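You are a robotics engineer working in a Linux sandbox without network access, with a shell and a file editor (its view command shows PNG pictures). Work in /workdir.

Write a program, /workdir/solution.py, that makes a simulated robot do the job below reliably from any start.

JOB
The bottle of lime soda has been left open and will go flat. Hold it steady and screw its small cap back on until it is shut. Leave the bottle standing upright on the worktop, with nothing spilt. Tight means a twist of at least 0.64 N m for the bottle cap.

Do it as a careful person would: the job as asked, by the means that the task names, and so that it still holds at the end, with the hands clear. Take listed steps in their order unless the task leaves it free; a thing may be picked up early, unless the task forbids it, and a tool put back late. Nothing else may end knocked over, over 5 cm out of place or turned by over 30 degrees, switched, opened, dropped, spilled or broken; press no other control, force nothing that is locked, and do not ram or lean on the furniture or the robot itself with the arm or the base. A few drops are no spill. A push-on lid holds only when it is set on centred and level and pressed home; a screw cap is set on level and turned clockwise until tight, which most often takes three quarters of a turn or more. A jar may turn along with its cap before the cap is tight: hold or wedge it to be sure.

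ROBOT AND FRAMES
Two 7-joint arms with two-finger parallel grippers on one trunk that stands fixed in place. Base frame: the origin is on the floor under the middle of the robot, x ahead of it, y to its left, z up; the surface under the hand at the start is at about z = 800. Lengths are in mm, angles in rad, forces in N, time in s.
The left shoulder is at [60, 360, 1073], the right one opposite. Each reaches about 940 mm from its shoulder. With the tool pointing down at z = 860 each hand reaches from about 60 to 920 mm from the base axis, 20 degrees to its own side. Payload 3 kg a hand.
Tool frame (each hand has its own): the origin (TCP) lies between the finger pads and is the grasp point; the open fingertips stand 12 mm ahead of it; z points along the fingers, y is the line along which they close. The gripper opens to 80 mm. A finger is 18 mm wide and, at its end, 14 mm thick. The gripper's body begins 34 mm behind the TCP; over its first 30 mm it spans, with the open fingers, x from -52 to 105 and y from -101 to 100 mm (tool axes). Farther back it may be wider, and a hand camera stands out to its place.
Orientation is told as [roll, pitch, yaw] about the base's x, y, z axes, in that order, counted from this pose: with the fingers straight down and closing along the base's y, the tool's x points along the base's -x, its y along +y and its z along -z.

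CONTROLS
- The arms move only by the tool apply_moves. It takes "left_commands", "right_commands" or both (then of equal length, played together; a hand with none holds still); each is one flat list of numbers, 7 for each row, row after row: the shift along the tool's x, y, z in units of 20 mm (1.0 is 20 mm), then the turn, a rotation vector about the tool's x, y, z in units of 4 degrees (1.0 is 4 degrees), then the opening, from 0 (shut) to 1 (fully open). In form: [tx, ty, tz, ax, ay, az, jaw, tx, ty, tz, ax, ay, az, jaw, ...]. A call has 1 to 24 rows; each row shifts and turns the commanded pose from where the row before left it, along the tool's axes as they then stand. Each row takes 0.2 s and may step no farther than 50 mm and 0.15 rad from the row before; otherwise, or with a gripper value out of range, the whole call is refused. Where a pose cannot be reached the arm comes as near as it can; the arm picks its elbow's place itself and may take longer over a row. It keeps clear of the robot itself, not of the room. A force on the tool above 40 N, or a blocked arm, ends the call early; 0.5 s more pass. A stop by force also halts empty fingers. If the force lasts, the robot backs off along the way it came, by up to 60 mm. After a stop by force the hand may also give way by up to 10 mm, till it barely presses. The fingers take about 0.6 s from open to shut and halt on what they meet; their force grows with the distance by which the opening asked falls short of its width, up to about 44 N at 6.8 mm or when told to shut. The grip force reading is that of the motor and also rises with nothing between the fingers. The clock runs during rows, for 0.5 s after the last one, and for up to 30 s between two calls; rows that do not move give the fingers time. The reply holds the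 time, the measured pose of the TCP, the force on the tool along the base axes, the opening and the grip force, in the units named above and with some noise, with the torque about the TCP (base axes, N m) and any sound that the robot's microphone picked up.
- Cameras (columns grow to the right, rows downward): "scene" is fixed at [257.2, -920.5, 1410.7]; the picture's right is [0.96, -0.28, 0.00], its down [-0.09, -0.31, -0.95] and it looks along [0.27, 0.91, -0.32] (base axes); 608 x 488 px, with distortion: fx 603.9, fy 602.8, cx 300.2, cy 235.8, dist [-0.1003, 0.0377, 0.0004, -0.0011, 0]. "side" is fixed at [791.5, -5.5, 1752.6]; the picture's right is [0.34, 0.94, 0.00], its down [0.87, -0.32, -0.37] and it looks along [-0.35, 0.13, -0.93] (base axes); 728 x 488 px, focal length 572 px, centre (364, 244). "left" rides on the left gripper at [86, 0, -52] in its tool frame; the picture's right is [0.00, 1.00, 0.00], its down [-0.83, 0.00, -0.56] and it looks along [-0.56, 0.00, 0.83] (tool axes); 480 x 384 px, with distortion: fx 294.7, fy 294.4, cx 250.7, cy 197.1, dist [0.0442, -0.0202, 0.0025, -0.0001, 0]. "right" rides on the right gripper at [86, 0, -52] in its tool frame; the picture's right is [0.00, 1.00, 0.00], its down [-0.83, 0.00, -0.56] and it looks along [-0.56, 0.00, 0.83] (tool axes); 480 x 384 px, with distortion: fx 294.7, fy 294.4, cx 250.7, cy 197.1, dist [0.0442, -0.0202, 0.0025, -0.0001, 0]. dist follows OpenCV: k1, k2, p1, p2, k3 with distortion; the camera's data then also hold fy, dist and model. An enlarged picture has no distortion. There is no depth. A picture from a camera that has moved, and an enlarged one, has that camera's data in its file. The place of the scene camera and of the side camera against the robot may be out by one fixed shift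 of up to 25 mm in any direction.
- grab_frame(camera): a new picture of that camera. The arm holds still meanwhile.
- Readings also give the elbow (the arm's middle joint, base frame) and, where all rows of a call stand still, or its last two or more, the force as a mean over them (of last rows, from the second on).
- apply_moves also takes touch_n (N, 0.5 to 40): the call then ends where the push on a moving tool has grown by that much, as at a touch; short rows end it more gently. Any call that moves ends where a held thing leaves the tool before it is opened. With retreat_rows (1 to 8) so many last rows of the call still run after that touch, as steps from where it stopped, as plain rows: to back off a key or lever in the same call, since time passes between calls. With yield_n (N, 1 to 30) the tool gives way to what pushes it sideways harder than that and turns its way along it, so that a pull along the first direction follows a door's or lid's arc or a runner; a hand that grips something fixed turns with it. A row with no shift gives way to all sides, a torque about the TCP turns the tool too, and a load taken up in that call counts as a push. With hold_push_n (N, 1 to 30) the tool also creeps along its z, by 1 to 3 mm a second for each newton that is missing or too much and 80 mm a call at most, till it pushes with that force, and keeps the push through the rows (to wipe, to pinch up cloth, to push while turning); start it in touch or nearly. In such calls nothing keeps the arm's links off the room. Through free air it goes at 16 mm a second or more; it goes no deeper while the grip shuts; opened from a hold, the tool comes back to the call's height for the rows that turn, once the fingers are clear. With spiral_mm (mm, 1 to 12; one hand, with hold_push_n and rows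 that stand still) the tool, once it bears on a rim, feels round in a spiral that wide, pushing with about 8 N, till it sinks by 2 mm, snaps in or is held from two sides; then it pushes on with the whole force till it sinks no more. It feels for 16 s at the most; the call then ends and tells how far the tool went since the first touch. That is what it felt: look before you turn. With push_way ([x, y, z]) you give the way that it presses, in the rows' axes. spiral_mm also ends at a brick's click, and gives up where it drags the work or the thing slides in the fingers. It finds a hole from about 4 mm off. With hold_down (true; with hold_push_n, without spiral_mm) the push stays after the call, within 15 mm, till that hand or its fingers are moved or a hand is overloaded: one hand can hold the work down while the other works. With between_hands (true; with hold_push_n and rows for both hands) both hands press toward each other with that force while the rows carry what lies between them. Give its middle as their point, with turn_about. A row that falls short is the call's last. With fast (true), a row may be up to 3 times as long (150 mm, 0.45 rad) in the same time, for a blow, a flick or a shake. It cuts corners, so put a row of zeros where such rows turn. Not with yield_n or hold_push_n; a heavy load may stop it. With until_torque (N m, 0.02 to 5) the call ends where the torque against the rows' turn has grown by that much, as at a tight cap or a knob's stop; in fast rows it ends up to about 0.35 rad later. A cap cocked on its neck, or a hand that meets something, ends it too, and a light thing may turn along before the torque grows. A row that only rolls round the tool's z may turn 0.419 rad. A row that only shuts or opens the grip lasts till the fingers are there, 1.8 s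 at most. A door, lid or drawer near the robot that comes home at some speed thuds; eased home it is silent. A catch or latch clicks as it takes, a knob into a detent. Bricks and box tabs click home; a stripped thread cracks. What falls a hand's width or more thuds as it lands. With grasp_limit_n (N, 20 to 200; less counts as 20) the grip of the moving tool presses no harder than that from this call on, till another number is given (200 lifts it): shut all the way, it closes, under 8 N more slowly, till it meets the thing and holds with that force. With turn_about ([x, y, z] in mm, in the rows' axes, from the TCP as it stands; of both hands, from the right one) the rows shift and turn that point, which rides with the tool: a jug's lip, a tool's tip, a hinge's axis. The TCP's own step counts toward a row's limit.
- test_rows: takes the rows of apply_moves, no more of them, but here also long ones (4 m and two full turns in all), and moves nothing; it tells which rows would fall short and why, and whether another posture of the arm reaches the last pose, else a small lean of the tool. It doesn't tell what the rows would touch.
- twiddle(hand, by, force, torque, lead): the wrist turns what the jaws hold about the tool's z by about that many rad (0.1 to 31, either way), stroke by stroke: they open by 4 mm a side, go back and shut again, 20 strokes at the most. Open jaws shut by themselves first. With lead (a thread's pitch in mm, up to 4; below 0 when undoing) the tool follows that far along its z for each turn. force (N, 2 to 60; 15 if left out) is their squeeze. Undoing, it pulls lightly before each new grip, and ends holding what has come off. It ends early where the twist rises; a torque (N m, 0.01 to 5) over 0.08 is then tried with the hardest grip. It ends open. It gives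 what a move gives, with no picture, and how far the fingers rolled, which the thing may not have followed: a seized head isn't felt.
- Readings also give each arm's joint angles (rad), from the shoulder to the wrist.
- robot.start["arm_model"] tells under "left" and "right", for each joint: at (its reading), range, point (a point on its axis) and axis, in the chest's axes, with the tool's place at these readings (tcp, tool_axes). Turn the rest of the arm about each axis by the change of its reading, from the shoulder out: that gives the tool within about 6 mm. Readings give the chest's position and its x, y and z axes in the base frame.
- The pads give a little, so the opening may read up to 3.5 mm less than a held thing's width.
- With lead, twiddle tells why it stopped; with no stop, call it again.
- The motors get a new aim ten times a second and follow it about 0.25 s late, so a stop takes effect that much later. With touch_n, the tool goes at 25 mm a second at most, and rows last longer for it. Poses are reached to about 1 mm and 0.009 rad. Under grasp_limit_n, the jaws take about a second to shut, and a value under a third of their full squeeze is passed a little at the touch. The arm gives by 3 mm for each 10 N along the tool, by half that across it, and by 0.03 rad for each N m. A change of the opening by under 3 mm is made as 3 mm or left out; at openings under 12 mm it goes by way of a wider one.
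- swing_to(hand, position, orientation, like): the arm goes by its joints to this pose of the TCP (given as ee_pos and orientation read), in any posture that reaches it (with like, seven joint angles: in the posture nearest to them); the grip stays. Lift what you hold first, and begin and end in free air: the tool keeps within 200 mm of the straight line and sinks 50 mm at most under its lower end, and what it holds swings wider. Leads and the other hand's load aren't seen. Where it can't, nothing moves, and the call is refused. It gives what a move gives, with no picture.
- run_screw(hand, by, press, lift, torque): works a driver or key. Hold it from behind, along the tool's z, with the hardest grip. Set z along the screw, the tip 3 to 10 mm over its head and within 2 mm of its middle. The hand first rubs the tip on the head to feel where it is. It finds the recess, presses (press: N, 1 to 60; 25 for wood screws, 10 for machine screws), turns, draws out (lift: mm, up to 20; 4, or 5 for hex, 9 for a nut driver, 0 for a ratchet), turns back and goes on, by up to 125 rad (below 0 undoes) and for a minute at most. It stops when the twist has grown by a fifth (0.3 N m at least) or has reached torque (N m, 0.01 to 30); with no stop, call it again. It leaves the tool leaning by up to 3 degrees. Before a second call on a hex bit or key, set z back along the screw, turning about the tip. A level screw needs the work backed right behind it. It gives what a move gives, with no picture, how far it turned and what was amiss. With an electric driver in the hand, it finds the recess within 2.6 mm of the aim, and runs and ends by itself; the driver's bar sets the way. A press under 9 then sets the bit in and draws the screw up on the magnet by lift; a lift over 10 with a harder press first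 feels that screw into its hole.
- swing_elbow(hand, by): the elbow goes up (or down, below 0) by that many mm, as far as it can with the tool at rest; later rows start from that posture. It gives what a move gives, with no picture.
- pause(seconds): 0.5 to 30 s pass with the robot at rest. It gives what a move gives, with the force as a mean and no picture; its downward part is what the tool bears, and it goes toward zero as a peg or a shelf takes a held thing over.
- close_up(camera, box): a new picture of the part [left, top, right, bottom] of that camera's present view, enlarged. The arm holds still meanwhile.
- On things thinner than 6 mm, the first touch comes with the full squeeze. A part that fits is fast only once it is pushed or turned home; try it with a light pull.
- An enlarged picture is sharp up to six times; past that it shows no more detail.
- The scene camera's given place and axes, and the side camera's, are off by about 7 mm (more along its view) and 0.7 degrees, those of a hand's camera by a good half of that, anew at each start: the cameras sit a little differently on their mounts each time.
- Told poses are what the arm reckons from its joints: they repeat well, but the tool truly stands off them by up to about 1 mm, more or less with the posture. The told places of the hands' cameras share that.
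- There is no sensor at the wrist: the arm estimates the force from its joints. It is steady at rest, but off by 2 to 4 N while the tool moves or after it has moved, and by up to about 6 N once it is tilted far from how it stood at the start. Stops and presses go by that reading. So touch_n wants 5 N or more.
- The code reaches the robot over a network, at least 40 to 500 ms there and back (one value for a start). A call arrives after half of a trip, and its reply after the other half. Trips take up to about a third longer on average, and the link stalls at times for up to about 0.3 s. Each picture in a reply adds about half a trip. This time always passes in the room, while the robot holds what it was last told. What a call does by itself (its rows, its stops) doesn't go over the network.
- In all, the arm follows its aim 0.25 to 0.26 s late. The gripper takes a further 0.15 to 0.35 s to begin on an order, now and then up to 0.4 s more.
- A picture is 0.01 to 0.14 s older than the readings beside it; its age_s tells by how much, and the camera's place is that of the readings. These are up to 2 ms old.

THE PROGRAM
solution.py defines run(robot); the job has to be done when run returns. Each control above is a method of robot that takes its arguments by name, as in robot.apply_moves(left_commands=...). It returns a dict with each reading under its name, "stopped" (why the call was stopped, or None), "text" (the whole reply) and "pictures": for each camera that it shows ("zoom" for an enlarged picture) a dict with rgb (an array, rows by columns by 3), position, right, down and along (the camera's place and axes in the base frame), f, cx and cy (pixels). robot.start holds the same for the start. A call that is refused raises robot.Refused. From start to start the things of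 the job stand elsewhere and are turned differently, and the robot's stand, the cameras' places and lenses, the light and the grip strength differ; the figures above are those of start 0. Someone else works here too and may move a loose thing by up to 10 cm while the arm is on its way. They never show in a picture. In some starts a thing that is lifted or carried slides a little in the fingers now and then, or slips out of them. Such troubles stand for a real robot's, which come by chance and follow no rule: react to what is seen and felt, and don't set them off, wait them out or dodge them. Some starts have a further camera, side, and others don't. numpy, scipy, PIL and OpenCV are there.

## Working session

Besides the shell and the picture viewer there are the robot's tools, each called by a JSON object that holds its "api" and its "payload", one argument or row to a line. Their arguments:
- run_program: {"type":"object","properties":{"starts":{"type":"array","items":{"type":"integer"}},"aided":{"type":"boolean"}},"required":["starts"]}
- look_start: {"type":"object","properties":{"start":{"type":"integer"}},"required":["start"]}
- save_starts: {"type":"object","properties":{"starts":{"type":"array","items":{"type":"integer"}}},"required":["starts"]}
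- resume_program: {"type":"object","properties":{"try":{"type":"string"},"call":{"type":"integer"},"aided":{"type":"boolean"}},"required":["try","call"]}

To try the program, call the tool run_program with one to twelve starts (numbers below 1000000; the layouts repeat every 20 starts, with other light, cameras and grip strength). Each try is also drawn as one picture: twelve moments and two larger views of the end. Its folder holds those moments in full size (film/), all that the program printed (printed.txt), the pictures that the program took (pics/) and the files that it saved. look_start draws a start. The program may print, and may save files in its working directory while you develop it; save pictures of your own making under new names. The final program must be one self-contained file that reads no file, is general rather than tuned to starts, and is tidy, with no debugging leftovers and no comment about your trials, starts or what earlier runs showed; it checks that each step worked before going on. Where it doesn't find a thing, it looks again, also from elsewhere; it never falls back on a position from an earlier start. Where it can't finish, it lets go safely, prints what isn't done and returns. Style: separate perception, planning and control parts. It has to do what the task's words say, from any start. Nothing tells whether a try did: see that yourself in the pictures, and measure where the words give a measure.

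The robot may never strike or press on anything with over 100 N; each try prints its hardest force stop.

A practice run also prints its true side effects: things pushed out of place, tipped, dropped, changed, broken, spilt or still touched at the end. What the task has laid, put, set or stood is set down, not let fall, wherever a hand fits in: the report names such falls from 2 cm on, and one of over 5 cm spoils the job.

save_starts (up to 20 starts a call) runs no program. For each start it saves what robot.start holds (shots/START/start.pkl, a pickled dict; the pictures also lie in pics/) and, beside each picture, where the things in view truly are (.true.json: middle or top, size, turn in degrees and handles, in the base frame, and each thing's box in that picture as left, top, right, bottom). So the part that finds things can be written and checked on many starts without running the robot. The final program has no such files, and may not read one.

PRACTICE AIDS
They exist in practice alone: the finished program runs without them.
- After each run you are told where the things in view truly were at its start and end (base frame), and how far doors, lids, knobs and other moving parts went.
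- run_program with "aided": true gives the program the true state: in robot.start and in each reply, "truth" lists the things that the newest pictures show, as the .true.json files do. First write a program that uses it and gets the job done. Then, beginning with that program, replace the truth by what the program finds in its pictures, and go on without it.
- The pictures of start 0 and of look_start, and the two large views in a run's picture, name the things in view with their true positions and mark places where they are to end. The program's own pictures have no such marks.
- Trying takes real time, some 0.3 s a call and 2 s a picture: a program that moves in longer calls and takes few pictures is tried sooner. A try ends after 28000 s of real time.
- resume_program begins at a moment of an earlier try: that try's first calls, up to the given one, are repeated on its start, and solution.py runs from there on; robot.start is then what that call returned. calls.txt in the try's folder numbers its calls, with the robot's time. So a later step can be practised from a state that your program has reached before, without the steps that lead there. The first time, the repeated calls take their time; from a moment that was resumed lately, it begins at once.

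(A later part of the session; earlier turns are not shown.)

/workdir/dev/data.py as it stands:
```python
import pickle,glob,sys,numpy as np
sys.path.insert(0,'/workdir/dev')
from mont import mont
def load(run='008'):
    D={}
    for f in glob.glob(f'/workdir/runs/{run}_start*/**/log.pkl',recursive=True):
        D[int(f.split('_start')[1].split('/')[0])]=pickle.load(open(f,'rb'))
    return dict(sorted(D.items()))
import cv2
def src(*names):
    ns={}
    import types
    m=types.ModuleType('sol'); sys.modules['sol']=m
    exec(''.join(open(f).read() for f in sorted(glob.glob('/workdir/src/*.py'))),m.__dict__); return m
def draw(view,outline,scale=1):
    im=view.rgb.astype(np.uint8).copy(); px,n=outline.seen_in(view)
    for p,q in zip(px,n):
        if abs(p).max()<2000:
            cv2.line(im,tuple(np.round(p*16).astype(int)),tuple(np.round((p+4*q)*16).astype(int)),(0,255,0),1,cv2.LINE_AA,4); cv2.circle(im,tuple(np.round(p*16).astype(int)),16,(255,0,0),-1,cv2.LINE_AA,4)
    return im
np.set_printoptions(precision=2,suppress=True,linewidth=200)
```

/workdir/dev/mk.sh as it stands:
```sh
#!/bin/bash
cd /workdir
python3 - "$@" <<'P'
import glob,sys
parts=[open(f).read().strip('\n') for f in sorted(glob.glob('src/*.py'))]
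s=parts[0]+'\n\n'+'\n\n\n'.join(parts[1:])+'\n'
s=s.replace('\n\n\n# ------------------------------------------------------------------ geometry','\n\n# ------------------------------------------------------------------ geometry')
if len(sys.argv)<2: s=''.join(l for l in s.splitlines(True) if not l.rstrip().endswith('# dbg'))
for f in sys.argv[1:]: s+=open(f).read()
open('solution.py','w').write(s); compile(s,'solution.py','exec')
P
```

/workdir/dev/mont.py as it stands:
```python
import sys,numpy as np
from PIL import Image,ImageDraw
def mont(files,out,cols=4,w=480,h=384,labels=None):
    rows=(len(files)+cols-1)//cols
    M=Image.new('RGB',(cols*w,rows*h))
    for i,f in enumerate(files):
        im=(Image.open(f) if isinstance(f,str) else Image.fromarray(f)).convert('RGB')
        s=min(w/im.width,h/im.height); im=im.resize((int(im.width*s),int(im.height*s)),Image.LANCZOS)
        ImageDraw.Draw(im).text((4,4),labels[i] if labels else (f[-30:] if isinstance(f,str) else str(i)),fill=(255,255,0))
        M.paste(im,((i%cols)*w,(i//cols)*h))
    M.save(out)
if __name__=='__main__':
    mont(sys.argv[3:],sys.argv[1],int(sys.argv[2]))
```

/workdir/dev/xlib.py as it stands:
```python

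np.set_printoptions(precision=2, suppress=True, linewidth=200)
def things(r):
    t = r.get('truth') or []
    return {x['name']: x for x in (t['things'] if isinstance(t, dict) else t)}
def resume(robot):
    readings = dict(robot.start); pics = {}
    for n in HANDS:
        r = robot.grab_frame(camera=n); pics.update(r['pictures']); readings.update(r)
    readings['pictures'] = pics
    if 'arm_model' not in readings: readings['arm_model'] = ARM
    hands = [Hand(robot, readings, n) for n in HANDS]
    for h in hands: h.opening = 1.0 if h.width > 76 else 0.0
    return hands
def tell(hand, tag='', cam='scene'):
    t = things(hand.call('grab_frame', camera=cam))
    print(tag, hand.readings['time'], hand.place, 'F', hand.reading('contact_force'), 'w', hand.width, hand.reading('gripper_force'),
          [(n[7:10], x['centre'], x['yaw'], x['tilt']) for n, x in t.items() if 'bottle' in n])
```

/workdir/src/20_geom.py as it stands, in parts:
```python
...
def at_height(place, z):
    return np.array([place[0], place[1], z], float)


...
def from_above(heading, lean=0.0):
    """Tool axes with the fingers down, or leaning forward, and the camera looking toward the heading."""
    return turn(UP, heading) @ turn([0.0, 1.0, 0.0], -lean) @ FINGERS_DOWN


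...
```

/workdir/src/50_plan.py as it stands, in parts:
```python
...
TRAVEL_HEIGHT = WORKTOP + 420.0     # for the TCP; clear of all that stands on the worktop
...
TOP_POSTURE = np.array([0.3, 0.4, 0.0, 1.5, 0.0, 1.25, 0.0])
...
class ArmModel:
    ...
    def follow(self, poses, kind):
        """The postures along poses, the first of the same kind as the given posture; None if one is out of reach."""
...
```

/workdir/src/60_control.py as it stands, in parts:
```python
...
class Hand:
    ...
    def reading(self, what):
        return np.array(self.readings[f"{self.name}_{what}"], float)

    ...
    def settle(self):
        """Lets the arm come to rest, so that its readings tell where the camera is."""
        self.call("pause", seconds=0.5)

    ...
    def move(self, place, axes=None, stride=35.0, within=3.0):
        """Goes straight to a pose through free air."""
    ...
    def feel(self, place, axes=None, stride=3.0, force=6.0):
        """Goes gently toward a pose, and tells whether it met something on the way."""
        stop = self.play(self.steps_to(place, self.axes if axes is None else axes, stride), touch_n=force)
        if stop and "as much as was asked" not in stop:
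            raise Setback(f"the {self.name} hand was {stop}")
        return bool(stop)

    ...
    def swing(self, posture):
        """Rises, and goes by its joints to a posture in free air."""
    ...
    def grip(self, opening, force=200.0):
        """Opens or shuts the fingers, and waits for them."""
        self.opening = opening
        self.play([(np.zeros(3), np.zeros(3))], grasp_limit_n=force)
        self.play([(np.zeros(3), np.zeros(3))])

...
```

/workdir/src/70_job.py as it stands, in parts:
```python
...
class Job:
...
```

```bash
cd /workdir; python3 dev/calls.py 026_start3 1 400 | grep -E "pick_cap|draw_back<(hover|put)|measure_cap" | cut -c1-230 | head -60
```

```text
21 pause settle<close_up<measure_cap [('bottle o', [611.0, -67.0, 907.0], -18.0, 0)]
22 close_up part_view<close_up<measure_cap [('bottle o', [611.0, -67.0, 907.0], -18.0, 0)]
      fit fit_upright measure_cap [728.01 -82.39 800.  ] 1.0
23 pause settle<close_up<measure_cap [('bottle o', [611.0, -67.0, 907.0], -18.0, 0)]
24 close_up part_view<close_up<measure_cap [('bottle o', [611.0, -67.0, 907.0], -18.0, 0)]
      fit fit_upright measure_cap [1114.24  320.82  800.  ] 0.36
25 pause settle<close_up<measure_cap [('bottle o', [611.0, -67.0, 907.0], -18.0, 0)]
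26 close_up part_view<close_up<measure_cap [('bottle o', [611.0, -67.0, 907.0], -18.0, 0)]
      fit fit_upright measure_cap [727.04 -80.92 800.  ] 0.98
27 pause settle<close_up<measure_cap [('bottle o', [611.0, -67.0, 907.0], -18.0, 0)]
28 close_up part_view<close_up<measure_cap [('bottle o', [611.0, -67.0, 907.0], -18.0, 0)]
      fit fit_upright measure_cap [ 491.48 -522.98  800.  ] 0.19
111 127.5 r swing<pick_cap<set_cap_on 0 {} [690.5, -97.3, 1220.1] [-0.003, 0.004, -0.133] F [1.3, -2.4, 0.4] T [0.21, 0.19, -0.14] w 80.0 0.1   
112 129.1 r move<pick_cap<set_cap_on 5 {} [729.6, -82.6, 1064.7] [-0.002, 0.004, -0.133] F [0.9, -1.8, -0.3] T [0.09, 0.16, -0.03] w 80.0 0.1   
113 130.5 r move<pick_cap<set_cap_on 4 {} [728.1, -81.6, 934.5] [-0.002, 0.004, -0.133] F [2.0, -3.2, 2.7] T [0.17, 0.12, 0.03] w 80.0 0.3   
114 pause settle<close_up<measure_cap [('bottle o', [629.0, 62.0, 907.0], -22.0, 0), ('bottle c', [730.0, -80.0, 808.0], 0.0, 0)]
115 close_up part_view<close_up<measure_cap [('bottle o', [629.0, 62.0, 907.0], -22.0, 0), ('bottle c', [730.0, -80.0, 808.0], 0.0, 0)]
      fit fit_upright measure_cap [729.2  -79.93 800.  ] 1.0
116 133.2 r move<pick_cap<set_cap_on 3 {} [730.1, -79.7, 854.2] [-0.002, 0.004, -0.133] F [0.8, -2.0, 1.6] T [0.32, 0.18, -0.04] w 80.0 0.1   
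117 pause settle<close_up<measure_cap [('bottle o', [629.0, 62.0, 907.0], -22.0, 0), ('bottle c', [730.0, -80.0, 808.0], 0.0, 0)]
118 close_up part_view<close_up<measure_cap [('bottle o', [629.0, 62.0, 907.0], -22.0, 0), ('bottle c', [730.0, -80.0, 808.0], 0.0, 0)]
      fit fit_upright measure_cap [729.49 -80.01 800.  ] 0.98
119 136.1 r move<pick_cap<set_cap_on 4 {} [729.6, -80.0, 822.6] [-0.002, 0.004, -0.133] F [-0.5, -2.7, 2.1] T [0.05, 0.16, 0.15] w 80.0 0.0   
120 137.4 r feel<pick_cap<set_cap_on 3 {'touch_n': 6.0} [729.5, -79.9, 814.3] [-0.002, 0.004, -0.133] F [-0.1, -1.7, 2.4] T [0.15, 0.07, -0.07] w 80.0 0.1   
121 139.0 r grip<pick_cap<set_cap_on 1 {'grasp_limit_n': 200.0} [729.5, -79.9, 814.3] [-0.002, 0.004, -0.133] F [-0.2, -1.9, 2.2] T [0.17, 0.07, -0.05] w 30.4 51.1   
122 139.8 r grip<pick_cap<set_cap_on 1 {} [729.5, -79.9, 814.3] [-0.002, 0.004, -0.133] F [-0.4, -1.8, 2.3] T [0.15, 0.05, -0.05] w 30.4 51.2   
123 141.0 r move<draw_back<hover_over_neck 10 {} [729.1, -79.8, 905.2] [-0.002, 0.0, -0.133] F [0.6, -1.7, 0.0] T [0.14, 0.02, -0.09] w 0.0 39.1  stopped in row 4 (right hand): the held thing left the tool; the commanded pose is n
154 pause settle<close_up<measure_cap [('bottle o', [629.0, 62.0, 907.0], -22.0, 0)]
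155 close_up part_view<close_up<measure_cap [('bottle o', [629.0, 62.0, 907.0], -22.0, 0)]
      fit fit_upright measure_cap [788.77 -91.09 800.  ] 1.0
156 pause settle<close_up<measure_cap [('bottle o', [629.0, 62.0, 907.0], -22.0, 0)]
157 close_up part_view<close_up<measure_cap [('bottle o', [629.0, 62.0, 907.0], -22.0, 0)]
      fit fit_upright measure_cap [787.74 -89.43 800.  ] 1.0
158 pause settle<close_up<measure_cap [('bottle o', [629.0, 62.0, 907.0], -22.0, 0)]
159 close_up part_view<close_up<measure_cap [('bottle o', [629.0, 62.0, 907.0], -22.0, 0)]
      fit fit_upright measure_cap [ 491.27 -523.16  800.  ] 0.17
161 182.2 r swing<pick_cap<make_room 0 {} [714.9, -97.5, 1219.9] [0.0, -0.299, 0.091] F [1.2, -0.6, 0.7] T [0.14, 0.06, 0.04] w 79.6 0.0   
162 183.8 r move<pick_cap<make_room 5 {} [715.3, -98.4, 1056.0] [0.0, -0.3, 0.091] F [-0.4, -3.3, 0.9] T [0.51, 0.18, 0.05] w 79.6 0.0   
163 185.2 r move<pick_cap<make_room 4 {} [754.0, -94.7, 931.2] [0.002, -0.3, 0.091] F [3.1, -1.8, 0.2] T [0.24, 0.35, 0.03] w 79.6 0.1   
164 pause settle<close_up<measure_cap [('bottle o', [629.0, 62.0, 907.0], -22.0, 0), ('bottle c', [791.0, -88.0, 808.0], 162.0, 180)]
165 close_up part_view<close_up<measure_cap [('bottle o', [629.0, 62.0, 907.0], -22.0, 0), ('bottle c', [791.0, -88.0, 808.0], 162.0, 180)]
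      fit fit_upright measure_cap [790.73 -88.55 800.  ] 0.98
166 188.7 r move<pick_cap<make_room 3 {} [778.9, -89.1, 854.4] [0.0, -0.299, 0.091] F [1.3, -2.5, 0.5] T [0.3, 0.35, -0.09] w 79.6 0.0   
167 pause settle<close_up<measure_cap [('bottle o', [629.0, 62.0, 907.0], -22.0, 0), ('bottle c', [791.0, -88.0, 808.0], 162.0, 180)]
168 close_up part_view<close_up<measure_cap [('bottle o', [629.0, 62.0, 907.0], -22.0, 0), ('bottle c', [791.0, -88.0, 808.0], 162.0, 180)]
      fit fit_upright measure_cap [791.04 -88.1  800.  ] 1.0
169 192.4 r move<pick_cap<make_room 4 {} [788.8, -88.6, 823.8] [0.0, -0.299, 0.091] F [-1.4, -2.6, -0.8] T [0.53, -0.05, 0.2] w 79.6 0.2   
170 193.6 r feel<pick_cap<make_room 3 {'touch_n': 6.0} [790.9, -87.8, 815.6] [0.0, -0.299, 0.091] F [1.1, -2.8, 1.0] T [0.33, 0.2, 0.32] w 79.6 0.0   
171 195.0 r grip<pick_cap<make_room 1 {'grasp_limit_n': 200.0} [791.0, -87.7, 815.7] [0.0, -0.299, 0.091] F [1.9, -2.9, 0.4] T [0.32, 0.25, 0.31] w 30.0 51.6   
172 195.8 r grip<pick_cap<make_room 1 {} [791.0, -87.7, 815.7] [0.0, -0.299, 0.091] F [1.8, -2.8, 0.5] T [0.31, 0.25, 0.32] w 30.0 51.9   
173 198.6 r move<draw_back<put_cap_down 11 {} [714.5, -95.0, 1063.3] [0.0, -0.297, 0.091] F [0.7, -3.4, -1.5] T [0.48, 0.06, -0.06] w 30.0 50.8   
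201 pause settle<close_up<measure_cap [('bottle o', [629.0, 62.0, 907.0], -22.0, 0), ('bottle c', [691.0, -138.0, 808.0], 157.0, 180)]
202 close_up part_view<close_up<measure_cap [('bottle o', [629.0, 62.0, 907.0], -22.0, 0), ('bottle c', [691.0, -138.0, 808.0], 157.0, 180)]
      fit fit_upright measure_cap [ 689.07 -140.02  800.  ] 1.0
203 pause settle<close_up<measure_cap [('bottle o', [629.0, 62.0, 907.0], -22.0, 0), ('bottle c', [691.0, -138.0, 808.0], 157.0, 180)]
204 close_up part_view<close_up<measure_cap [('bottle o', [629.0, 62.0, 907.0], -22.0, 0), ('bottle c', [691.0, -138.0, 808.0], 157.0, 180)]
      fit fit_upright measure_cap [ 689.03 -138.25  800.  ] 0.95
205 pause settle<close_up<measure_cap [('bottle o', [629.0, 62.0, 907.0], -22.0, 0), ('bottle c', [691.0, -138.0, 808.0], 157.0, 180)]
206 close_up part_view<close_up<measure_cap [('bottle o', [629.0, 62.0, 907.0], -22.0, 0), ('bottle c', [691.0, -138.0, 808.0], 157.0, 180)]
      fit fit_upright measure_cap [ 491.36 -523.75  800.  ] 0.19
```

```bash
cd /workdir; python3 dev/calls.py 026_start9 1 400 | grep -E "pick_cap|draw_back<(hover|put)|measure_cap" | cut -c1-230 | tail -9; echo; python3 dev/calls.py 019_start9 46 56 | cut -c1-230;
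```

```text
78 78.4 r move<pick_cap<set_cap_on 3 {} [729.8, -79.2, 853.7] [0.0, 0.0, 0.398] F [-0.6, -0.6, 1.2] T [0.02, -0.11, 0.14] w 79.9 0.0   
79 pause settle<close_up<measure_cap [('bottle o', [576.0, 160.0, 907.0], -176.0, 0), ('bottle c', [730.0, -80.0, 808.0], 0.0, 0)]
80 close_up part_view<close_up<measure_cap [('bottle o', [576.0, 160.0, 907.0], -176.0, 0), ('bottle c', [730.0, -80.0, 808.0], 0.0, 0)]
      fit fit_upright measure_cap [729.65 -79.43 800.  ] 1.0
81 81.3 r move<pick_cap<set_cap_on 4 {} [730.2, -79.5, 822.3] [0.0, 0.0, 0.398] F [-2.7, -1.0, -0.2] T [0.15, -0.41, 0.18] w 79.9 0.1   
82 82.5 r feel<pick_cap<set_cap_on 3 {'touch_n': 6.0} [730.0, -79.7, 814.1] [0.0, 0.0, 0.398] F [-1.6, -0.2, -0.2] T [0.12, -0.13, 0.23] w 79.9 0.0   
83 83.9 r grip<pick_cap<set_cap_on 1 {'grasp_limit_n': 200.0} [729.8, -79.7, 814.6] [0.0, 0.0, 0.398] F [-1.2, -0.8, -0.2] T [0.18, -0.09, 0.24] w 30.1 46.8   
84 84.7 r grip<pick_cap<set_cap_on 1 {} [729.8, -79.7, 814.5] [0.0, 0.0, 0.398] F [-1.2, -0.7, -0.3] T [0.17, -0.09, 0.23] w 30.1 47.3   
85 87.3 r move<draw_back<hover_over_neck 10 {} [729.9, -79.6, 1064.8] [0.0, 0.002, 0.398] F [-1.9, -1.3, -2.0] T [0.08, -0.17, 0.08] w 30.1 46.9   

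46 40.4 r move<pick_cap<cap_bottle 3 {} [728.4, -79.8, 854.1] [-0.002, -0.004, 0.396] F [-0.8, 0.1, 0.8] T [-0.08, -0.1, 0.03] w 79.9 0.1   
47 close_up part_view<close_up<measure_cap [('bottle o', [577.0, 159.0, 907.0], -161.0, 0), ('bottle c', [730.0, -80.0, 808.0], 0.0, 0)]
      fit fit_upright measure_cap [729.66 -79.89 800.  ] 1.0
48 42.1 r move<pick_cap<cap_bottle 4 {} [729.8, -80.2, 822.2] [-0.002, -0.004, 0.396] F [-1.9, -0.1, -0.8] T [0.01, -0.26, 0.08] w 79.9 0.2   
49 43.3 r feel<pick_cap<cap_bottle 3 {'touch_n': 6.0} [730.0, -79.8, 814.8] [-0.002, -0.004, 0.396] F [-2.8, -0.9, 0.8] T [0.09, -0.37, 0.11] w 79.9 0.0   
50 44.9 r grip<pick_cap<cap_bottle 1 {'grasp_limit_n': 200.0} [730.0, -79.8, 815.0] [-0.002, -0.004, 0.396] F [-2.7, -1.1, 1.1] T [0.11, -0.36, 0.11] w 30.1 47.3   
51 45.7 r grip<pick_cap<cap_bottle 1 {} [730.0, -79.8, 815.0] [-0.002, -0.004, 0.396] F [-3.0, -0.9, 1.0] T [0.09, -0.38, 0.11] w 30.1 47.8   
52 48.3 r move<draw_back<hover_over_neck 10 {} [729.4, -79.4, 1062.8] [-0.002, -0.004, 0.396] F [-2.4, -0.8, 1.8] T [0.16, -0.37, 0.03] w 0.0 35.5  stopped in row 10 (right hand): the held thing left the tool; the commanded pose i
53 49.9 r grip<stand_back<<module> 1 {'grasp_limit_n': 200.0} [729.2, -79.3, 1062.9] [-0.002, -0.004, 0.396] F [-2.2, -1.0, 1.5] T [0.23, -0.32, 0.02] w 79.9 0.1   
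54 50.7 r grip<stand_back<<module> 1 {} [729.2, -79.3, 1062.9] [-0.002, -0.004, 0.396] F [-2.3, -1.0, 1.6] T [0.23, -0.33, 0.02] w 79.9 0.0   
55 52.4 r move<rise<swing 5 {} [692.1, -94.4, 1219.6] [-0.002, -0.005, 0.396] F [-1.3, -0.9, -0.5] T [0.01, -0.31, 0.08] w 79.9 0.0   
56 55.9 r swing<wait_at<stand_back 0 {} [420.0, -440.1, 1220.0] [0.004, 0.0, 0.0] F [-2.5, -0.9, 1.0] T [0.09, -0.28, -0.01] w 79.9 0.1   
```

```bash
cd /workdir; cat > dev/t20.py <<'E'
from data import *
L=pickle.load(open(f'/workdir/runs/{sys.argv[1]}/log.pkl','rb')); n=0; ims=[]; want=list(map(int,sys.argv[2:]))
for e in L['log']:
    if e['kind']!='call': continue
    n+=1
    if n in want: ims.append(list(e['reply']['pictures'].values())[0]['rgb'])
mont(ims,'/workdir/dev/v.png',4,400,320,[str(w) for w in want])
E
python3 dev/calls.py 026_start3 245 330 | grep -E "grab|left the|fit_upright measure_cap" | cut -c1-200
```

```text
      fit fit_upright measure_cap [ 691.68 -137.98  800.  ] 1.0
252 291.3 r move<draw_back<hover_over_neck 10 {} [691.7, -138.3, 903.8] [0.0, -0.002, -0.714] F [2.4, -2.9, -1.0] T [0.37, 0.4, -0.19] w 0.0 28.7  stopped in row 4 (right hand): the held thing left th
266 grab_frame whole_view<survey<<module> [('bottle o', [628.0, 63.0, 907.0], -24.0, 0), ('bottle c', [677.0, -125.0, 816.0], -133.0, 90)]
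268 grab_frame whole_view<survey<<module> [('bottle o', [628.0, 63.0, 907.0], -24.0, 0), ('bottle c', [677.0, -125.0, 816.0], -133.0, 90)]
      fit fit_upright measure_cap [ 679.01 -133.57  800.  ] 0.34
      fit fit_upright measure_cap [ 682.5  -125.98  800.  ] 0.2
290 grab_frame whole_view<survey<<module> [('bottle o', [628.0, 63.0, 907.0], -24.0, 0)]
292 grab_frame whole_view<survey<<module> [('bottle o', [628.0, 63.0, 907.0], -24.0, 0)]
      fit fit_upright measure_cap [ 682.9  -128.48  800.  ] 0.19
314 grab_frame whole_view<survey<<module> [('bottle o', [628.0, 63.0, 907.0], -24.0, 0), ('bottle c', [677.0, -125.0, 816.0], -133.0, 90)]
316 grab_frame whole_view<survey<<module> [('bottle o', [628.0, 63.0, 907.0], -24.0, 0), ('bottle c', [677.0, -125.0, 816.0], -133.0, 90)]
      fit fit_upright measure_cap [1181.45  -10.17  800.  ] 0.22
```

```bash
cd /workdir; python3 dev/calls.py 026_start3 266 330 | grep -E "close_up<measure_cap" | grep " close_up" | cut -c1-10; python3 dev/t20.py 026_start3 22 115 118 155 157 165 168 202 $(python3 dev/calls.py 026_start3 266 330 | grep -E "close_up<measure_cap" | grep " close_up" | cut -d' ' -f1 | head -3) 268
```

```text
284 close_
286 close_
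310 close_
330 close_
```

View /workdir/dev/v.png

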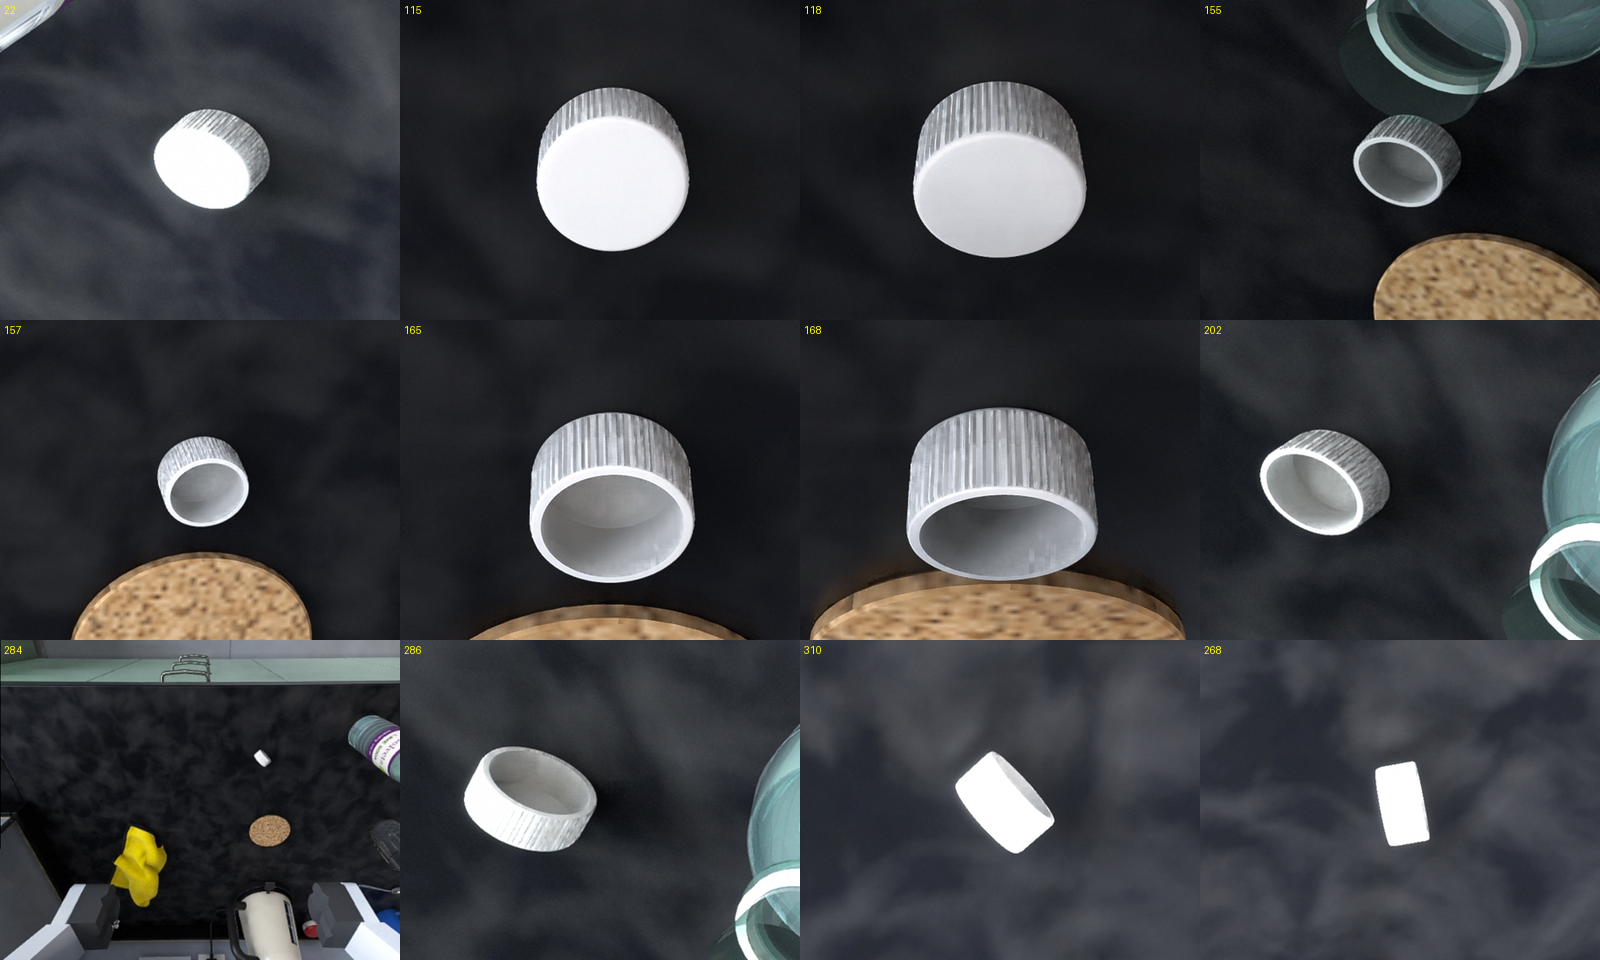

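```bash
cd /workdir; cat > dev/x6.py <<'E'
def run(robot):
    job = Job(robot); left, right = job.hands
    P = np.array([620., -230., 900.]); h = -np.pi / 2
    right.grip(30 / 80)
    q = right.arm.follow([(at_height(P, TRAVEL_HEIGHT), from_above(h))], TOP_POSTURE)[0]
    right.swing(q)
    for lean in (0, 20, 27, 35, 45, -20, -40, -50, -60, -70, -80):
        axes = from_above(h, np.radians(lean))
        try:
            right.move(at_height(P, 880), axes, stride=25)
            t = right.feel(at_height(P, 805), axes, stride=4)
            right.settle()
            print(lean, t, right.place, 'F', right.reading('contact_force'), 'T', right.reading('ft_torque'), right.joints)
            right.move(at_height(P, 880), axes)
        except Setback as s: print(lean, s, right.joints)
E
dev/mk.sh dev/xlib.py dev/x6.py
```

```text
(no output)
```

{"api": "run_program", "payload": {
  "starts": [0],
  "aided": true
}}

```text
start 0: the program ran to its end; ended at 96 s after 47 calls; force stops 0; side effects: none; picture: runs/027_start0/film.png
truly, at the start (base frame, mm): bottle of lime soda middle [578.0, 144.0, 907.0], turned -95.0 degrees
truly, at the end (base frame, mm): bottle of lime soda middle [578.0, 144.0, 907.0], turned -95.0 degrees; bottle cap middle [730.0, -80.0, 808.0], turned 0.0 degrees; top drawer middle [745.0, -280.0, 636.0], slid to 0.0 (shut 0.0, open 360.0); coaster middle [880.0, -80.0, 803.0], turned 10.0 degrees; grey and yellow cloth middle [1007.0, -417.0, 825.0], its own corners [[996.0, -466.0, 804.0], [1122.0, -407.0, 805.0], [1077.0, -529.0, 805.0], [844.0, -424.0, 806.0]], 34% lying open
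truly, parts that move: top drawer slides from 0 (shut) to 360 (open) mm: 0 at the start, 0 to 0 on the way, 0 at the end; middle drawer slides from 0 (shut) to 360 (open) mm: 0 at the start, 0 to 0 on the way, 0 at the end
0 True [ 620.8 -230.1  812.5] F [0.2 1.  0.3] T [-0.15  0.16  0.24] [ 0.22  0.5   0.01  2.12 -0.    0.52  1.8 ]
20 True [ 620.2 -229.7  814.6] F [0.7 2.  1.1] T [-0.09  0.06  0.25] [ 0.85  0.62 -0.56  2.04 -0.01  0.68  1.94]
27 True [ 621.4 -229.5  815.3] F [-0.2  1.   1.1] T [-0.09 -0.03  0.31] [ 1.09  0.78 -0.79  1.99  0.13  0.77  1.88]
35 True [ 620.1 -228.7  815.1] F [-0.6  1.6  1.8] T [-0.09 -0.1   0.24] [ 1.26  0.94 -0.95  1.94  0.23  0.85  1.85]
45 True [ 620.3 -230.4  833.1] F [-0.8  2.2  0.9] T [-0.24 -0.04  0.29] [ 1.36  1.08 -1.06  1.89  0.23  0.99  1.86]
-20 True [ 620.  -230.3  814.7] F [0.1 0.  0.5] T [-0.05  0.06  0.13] [ 0.78  0.61 -0.62  2.07  1.07  0.79  0.96]
-40 True [ 620.5 -229.5  815.3] F [ 0.3 -0.9  0.1] T [-0.15 -0.05  0.24] [ 0.58  0.62 -0.54  2.04  1.33  1.04  0.69]
-50 True [ 620.6 -229.2  814.9] F [ 0.3 -0.8 -0.6] T [-0.08  0.04  0.14] [ 0.49  0.65 -0.5   2.02  1.4   1.19  0.61]
-60 True [ 620.3 -230.7  823. ] F [-0.5 -0.9 -0.9] T [ 0.02 -0.02 -0.07] [ 0.39  0.68 -0.46  2.    1.47  1.36  0.54]
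-70 True [ 619.9 -230.4  833.7] F [-0.8 -1.  -0.2] T [-0.09  0.13  0.1 ] [ 0.31  0.72 -0.43  1.96  1.52  1.52  0.5 ]
-80 True [ 620.5 -229.8  843.6] F [-0.5 -1.4 -0.9] T [-0.08  0.15  0.09] [ 0.23  0.76 -0.39  1.93  1.56  1.67  0.47]
```

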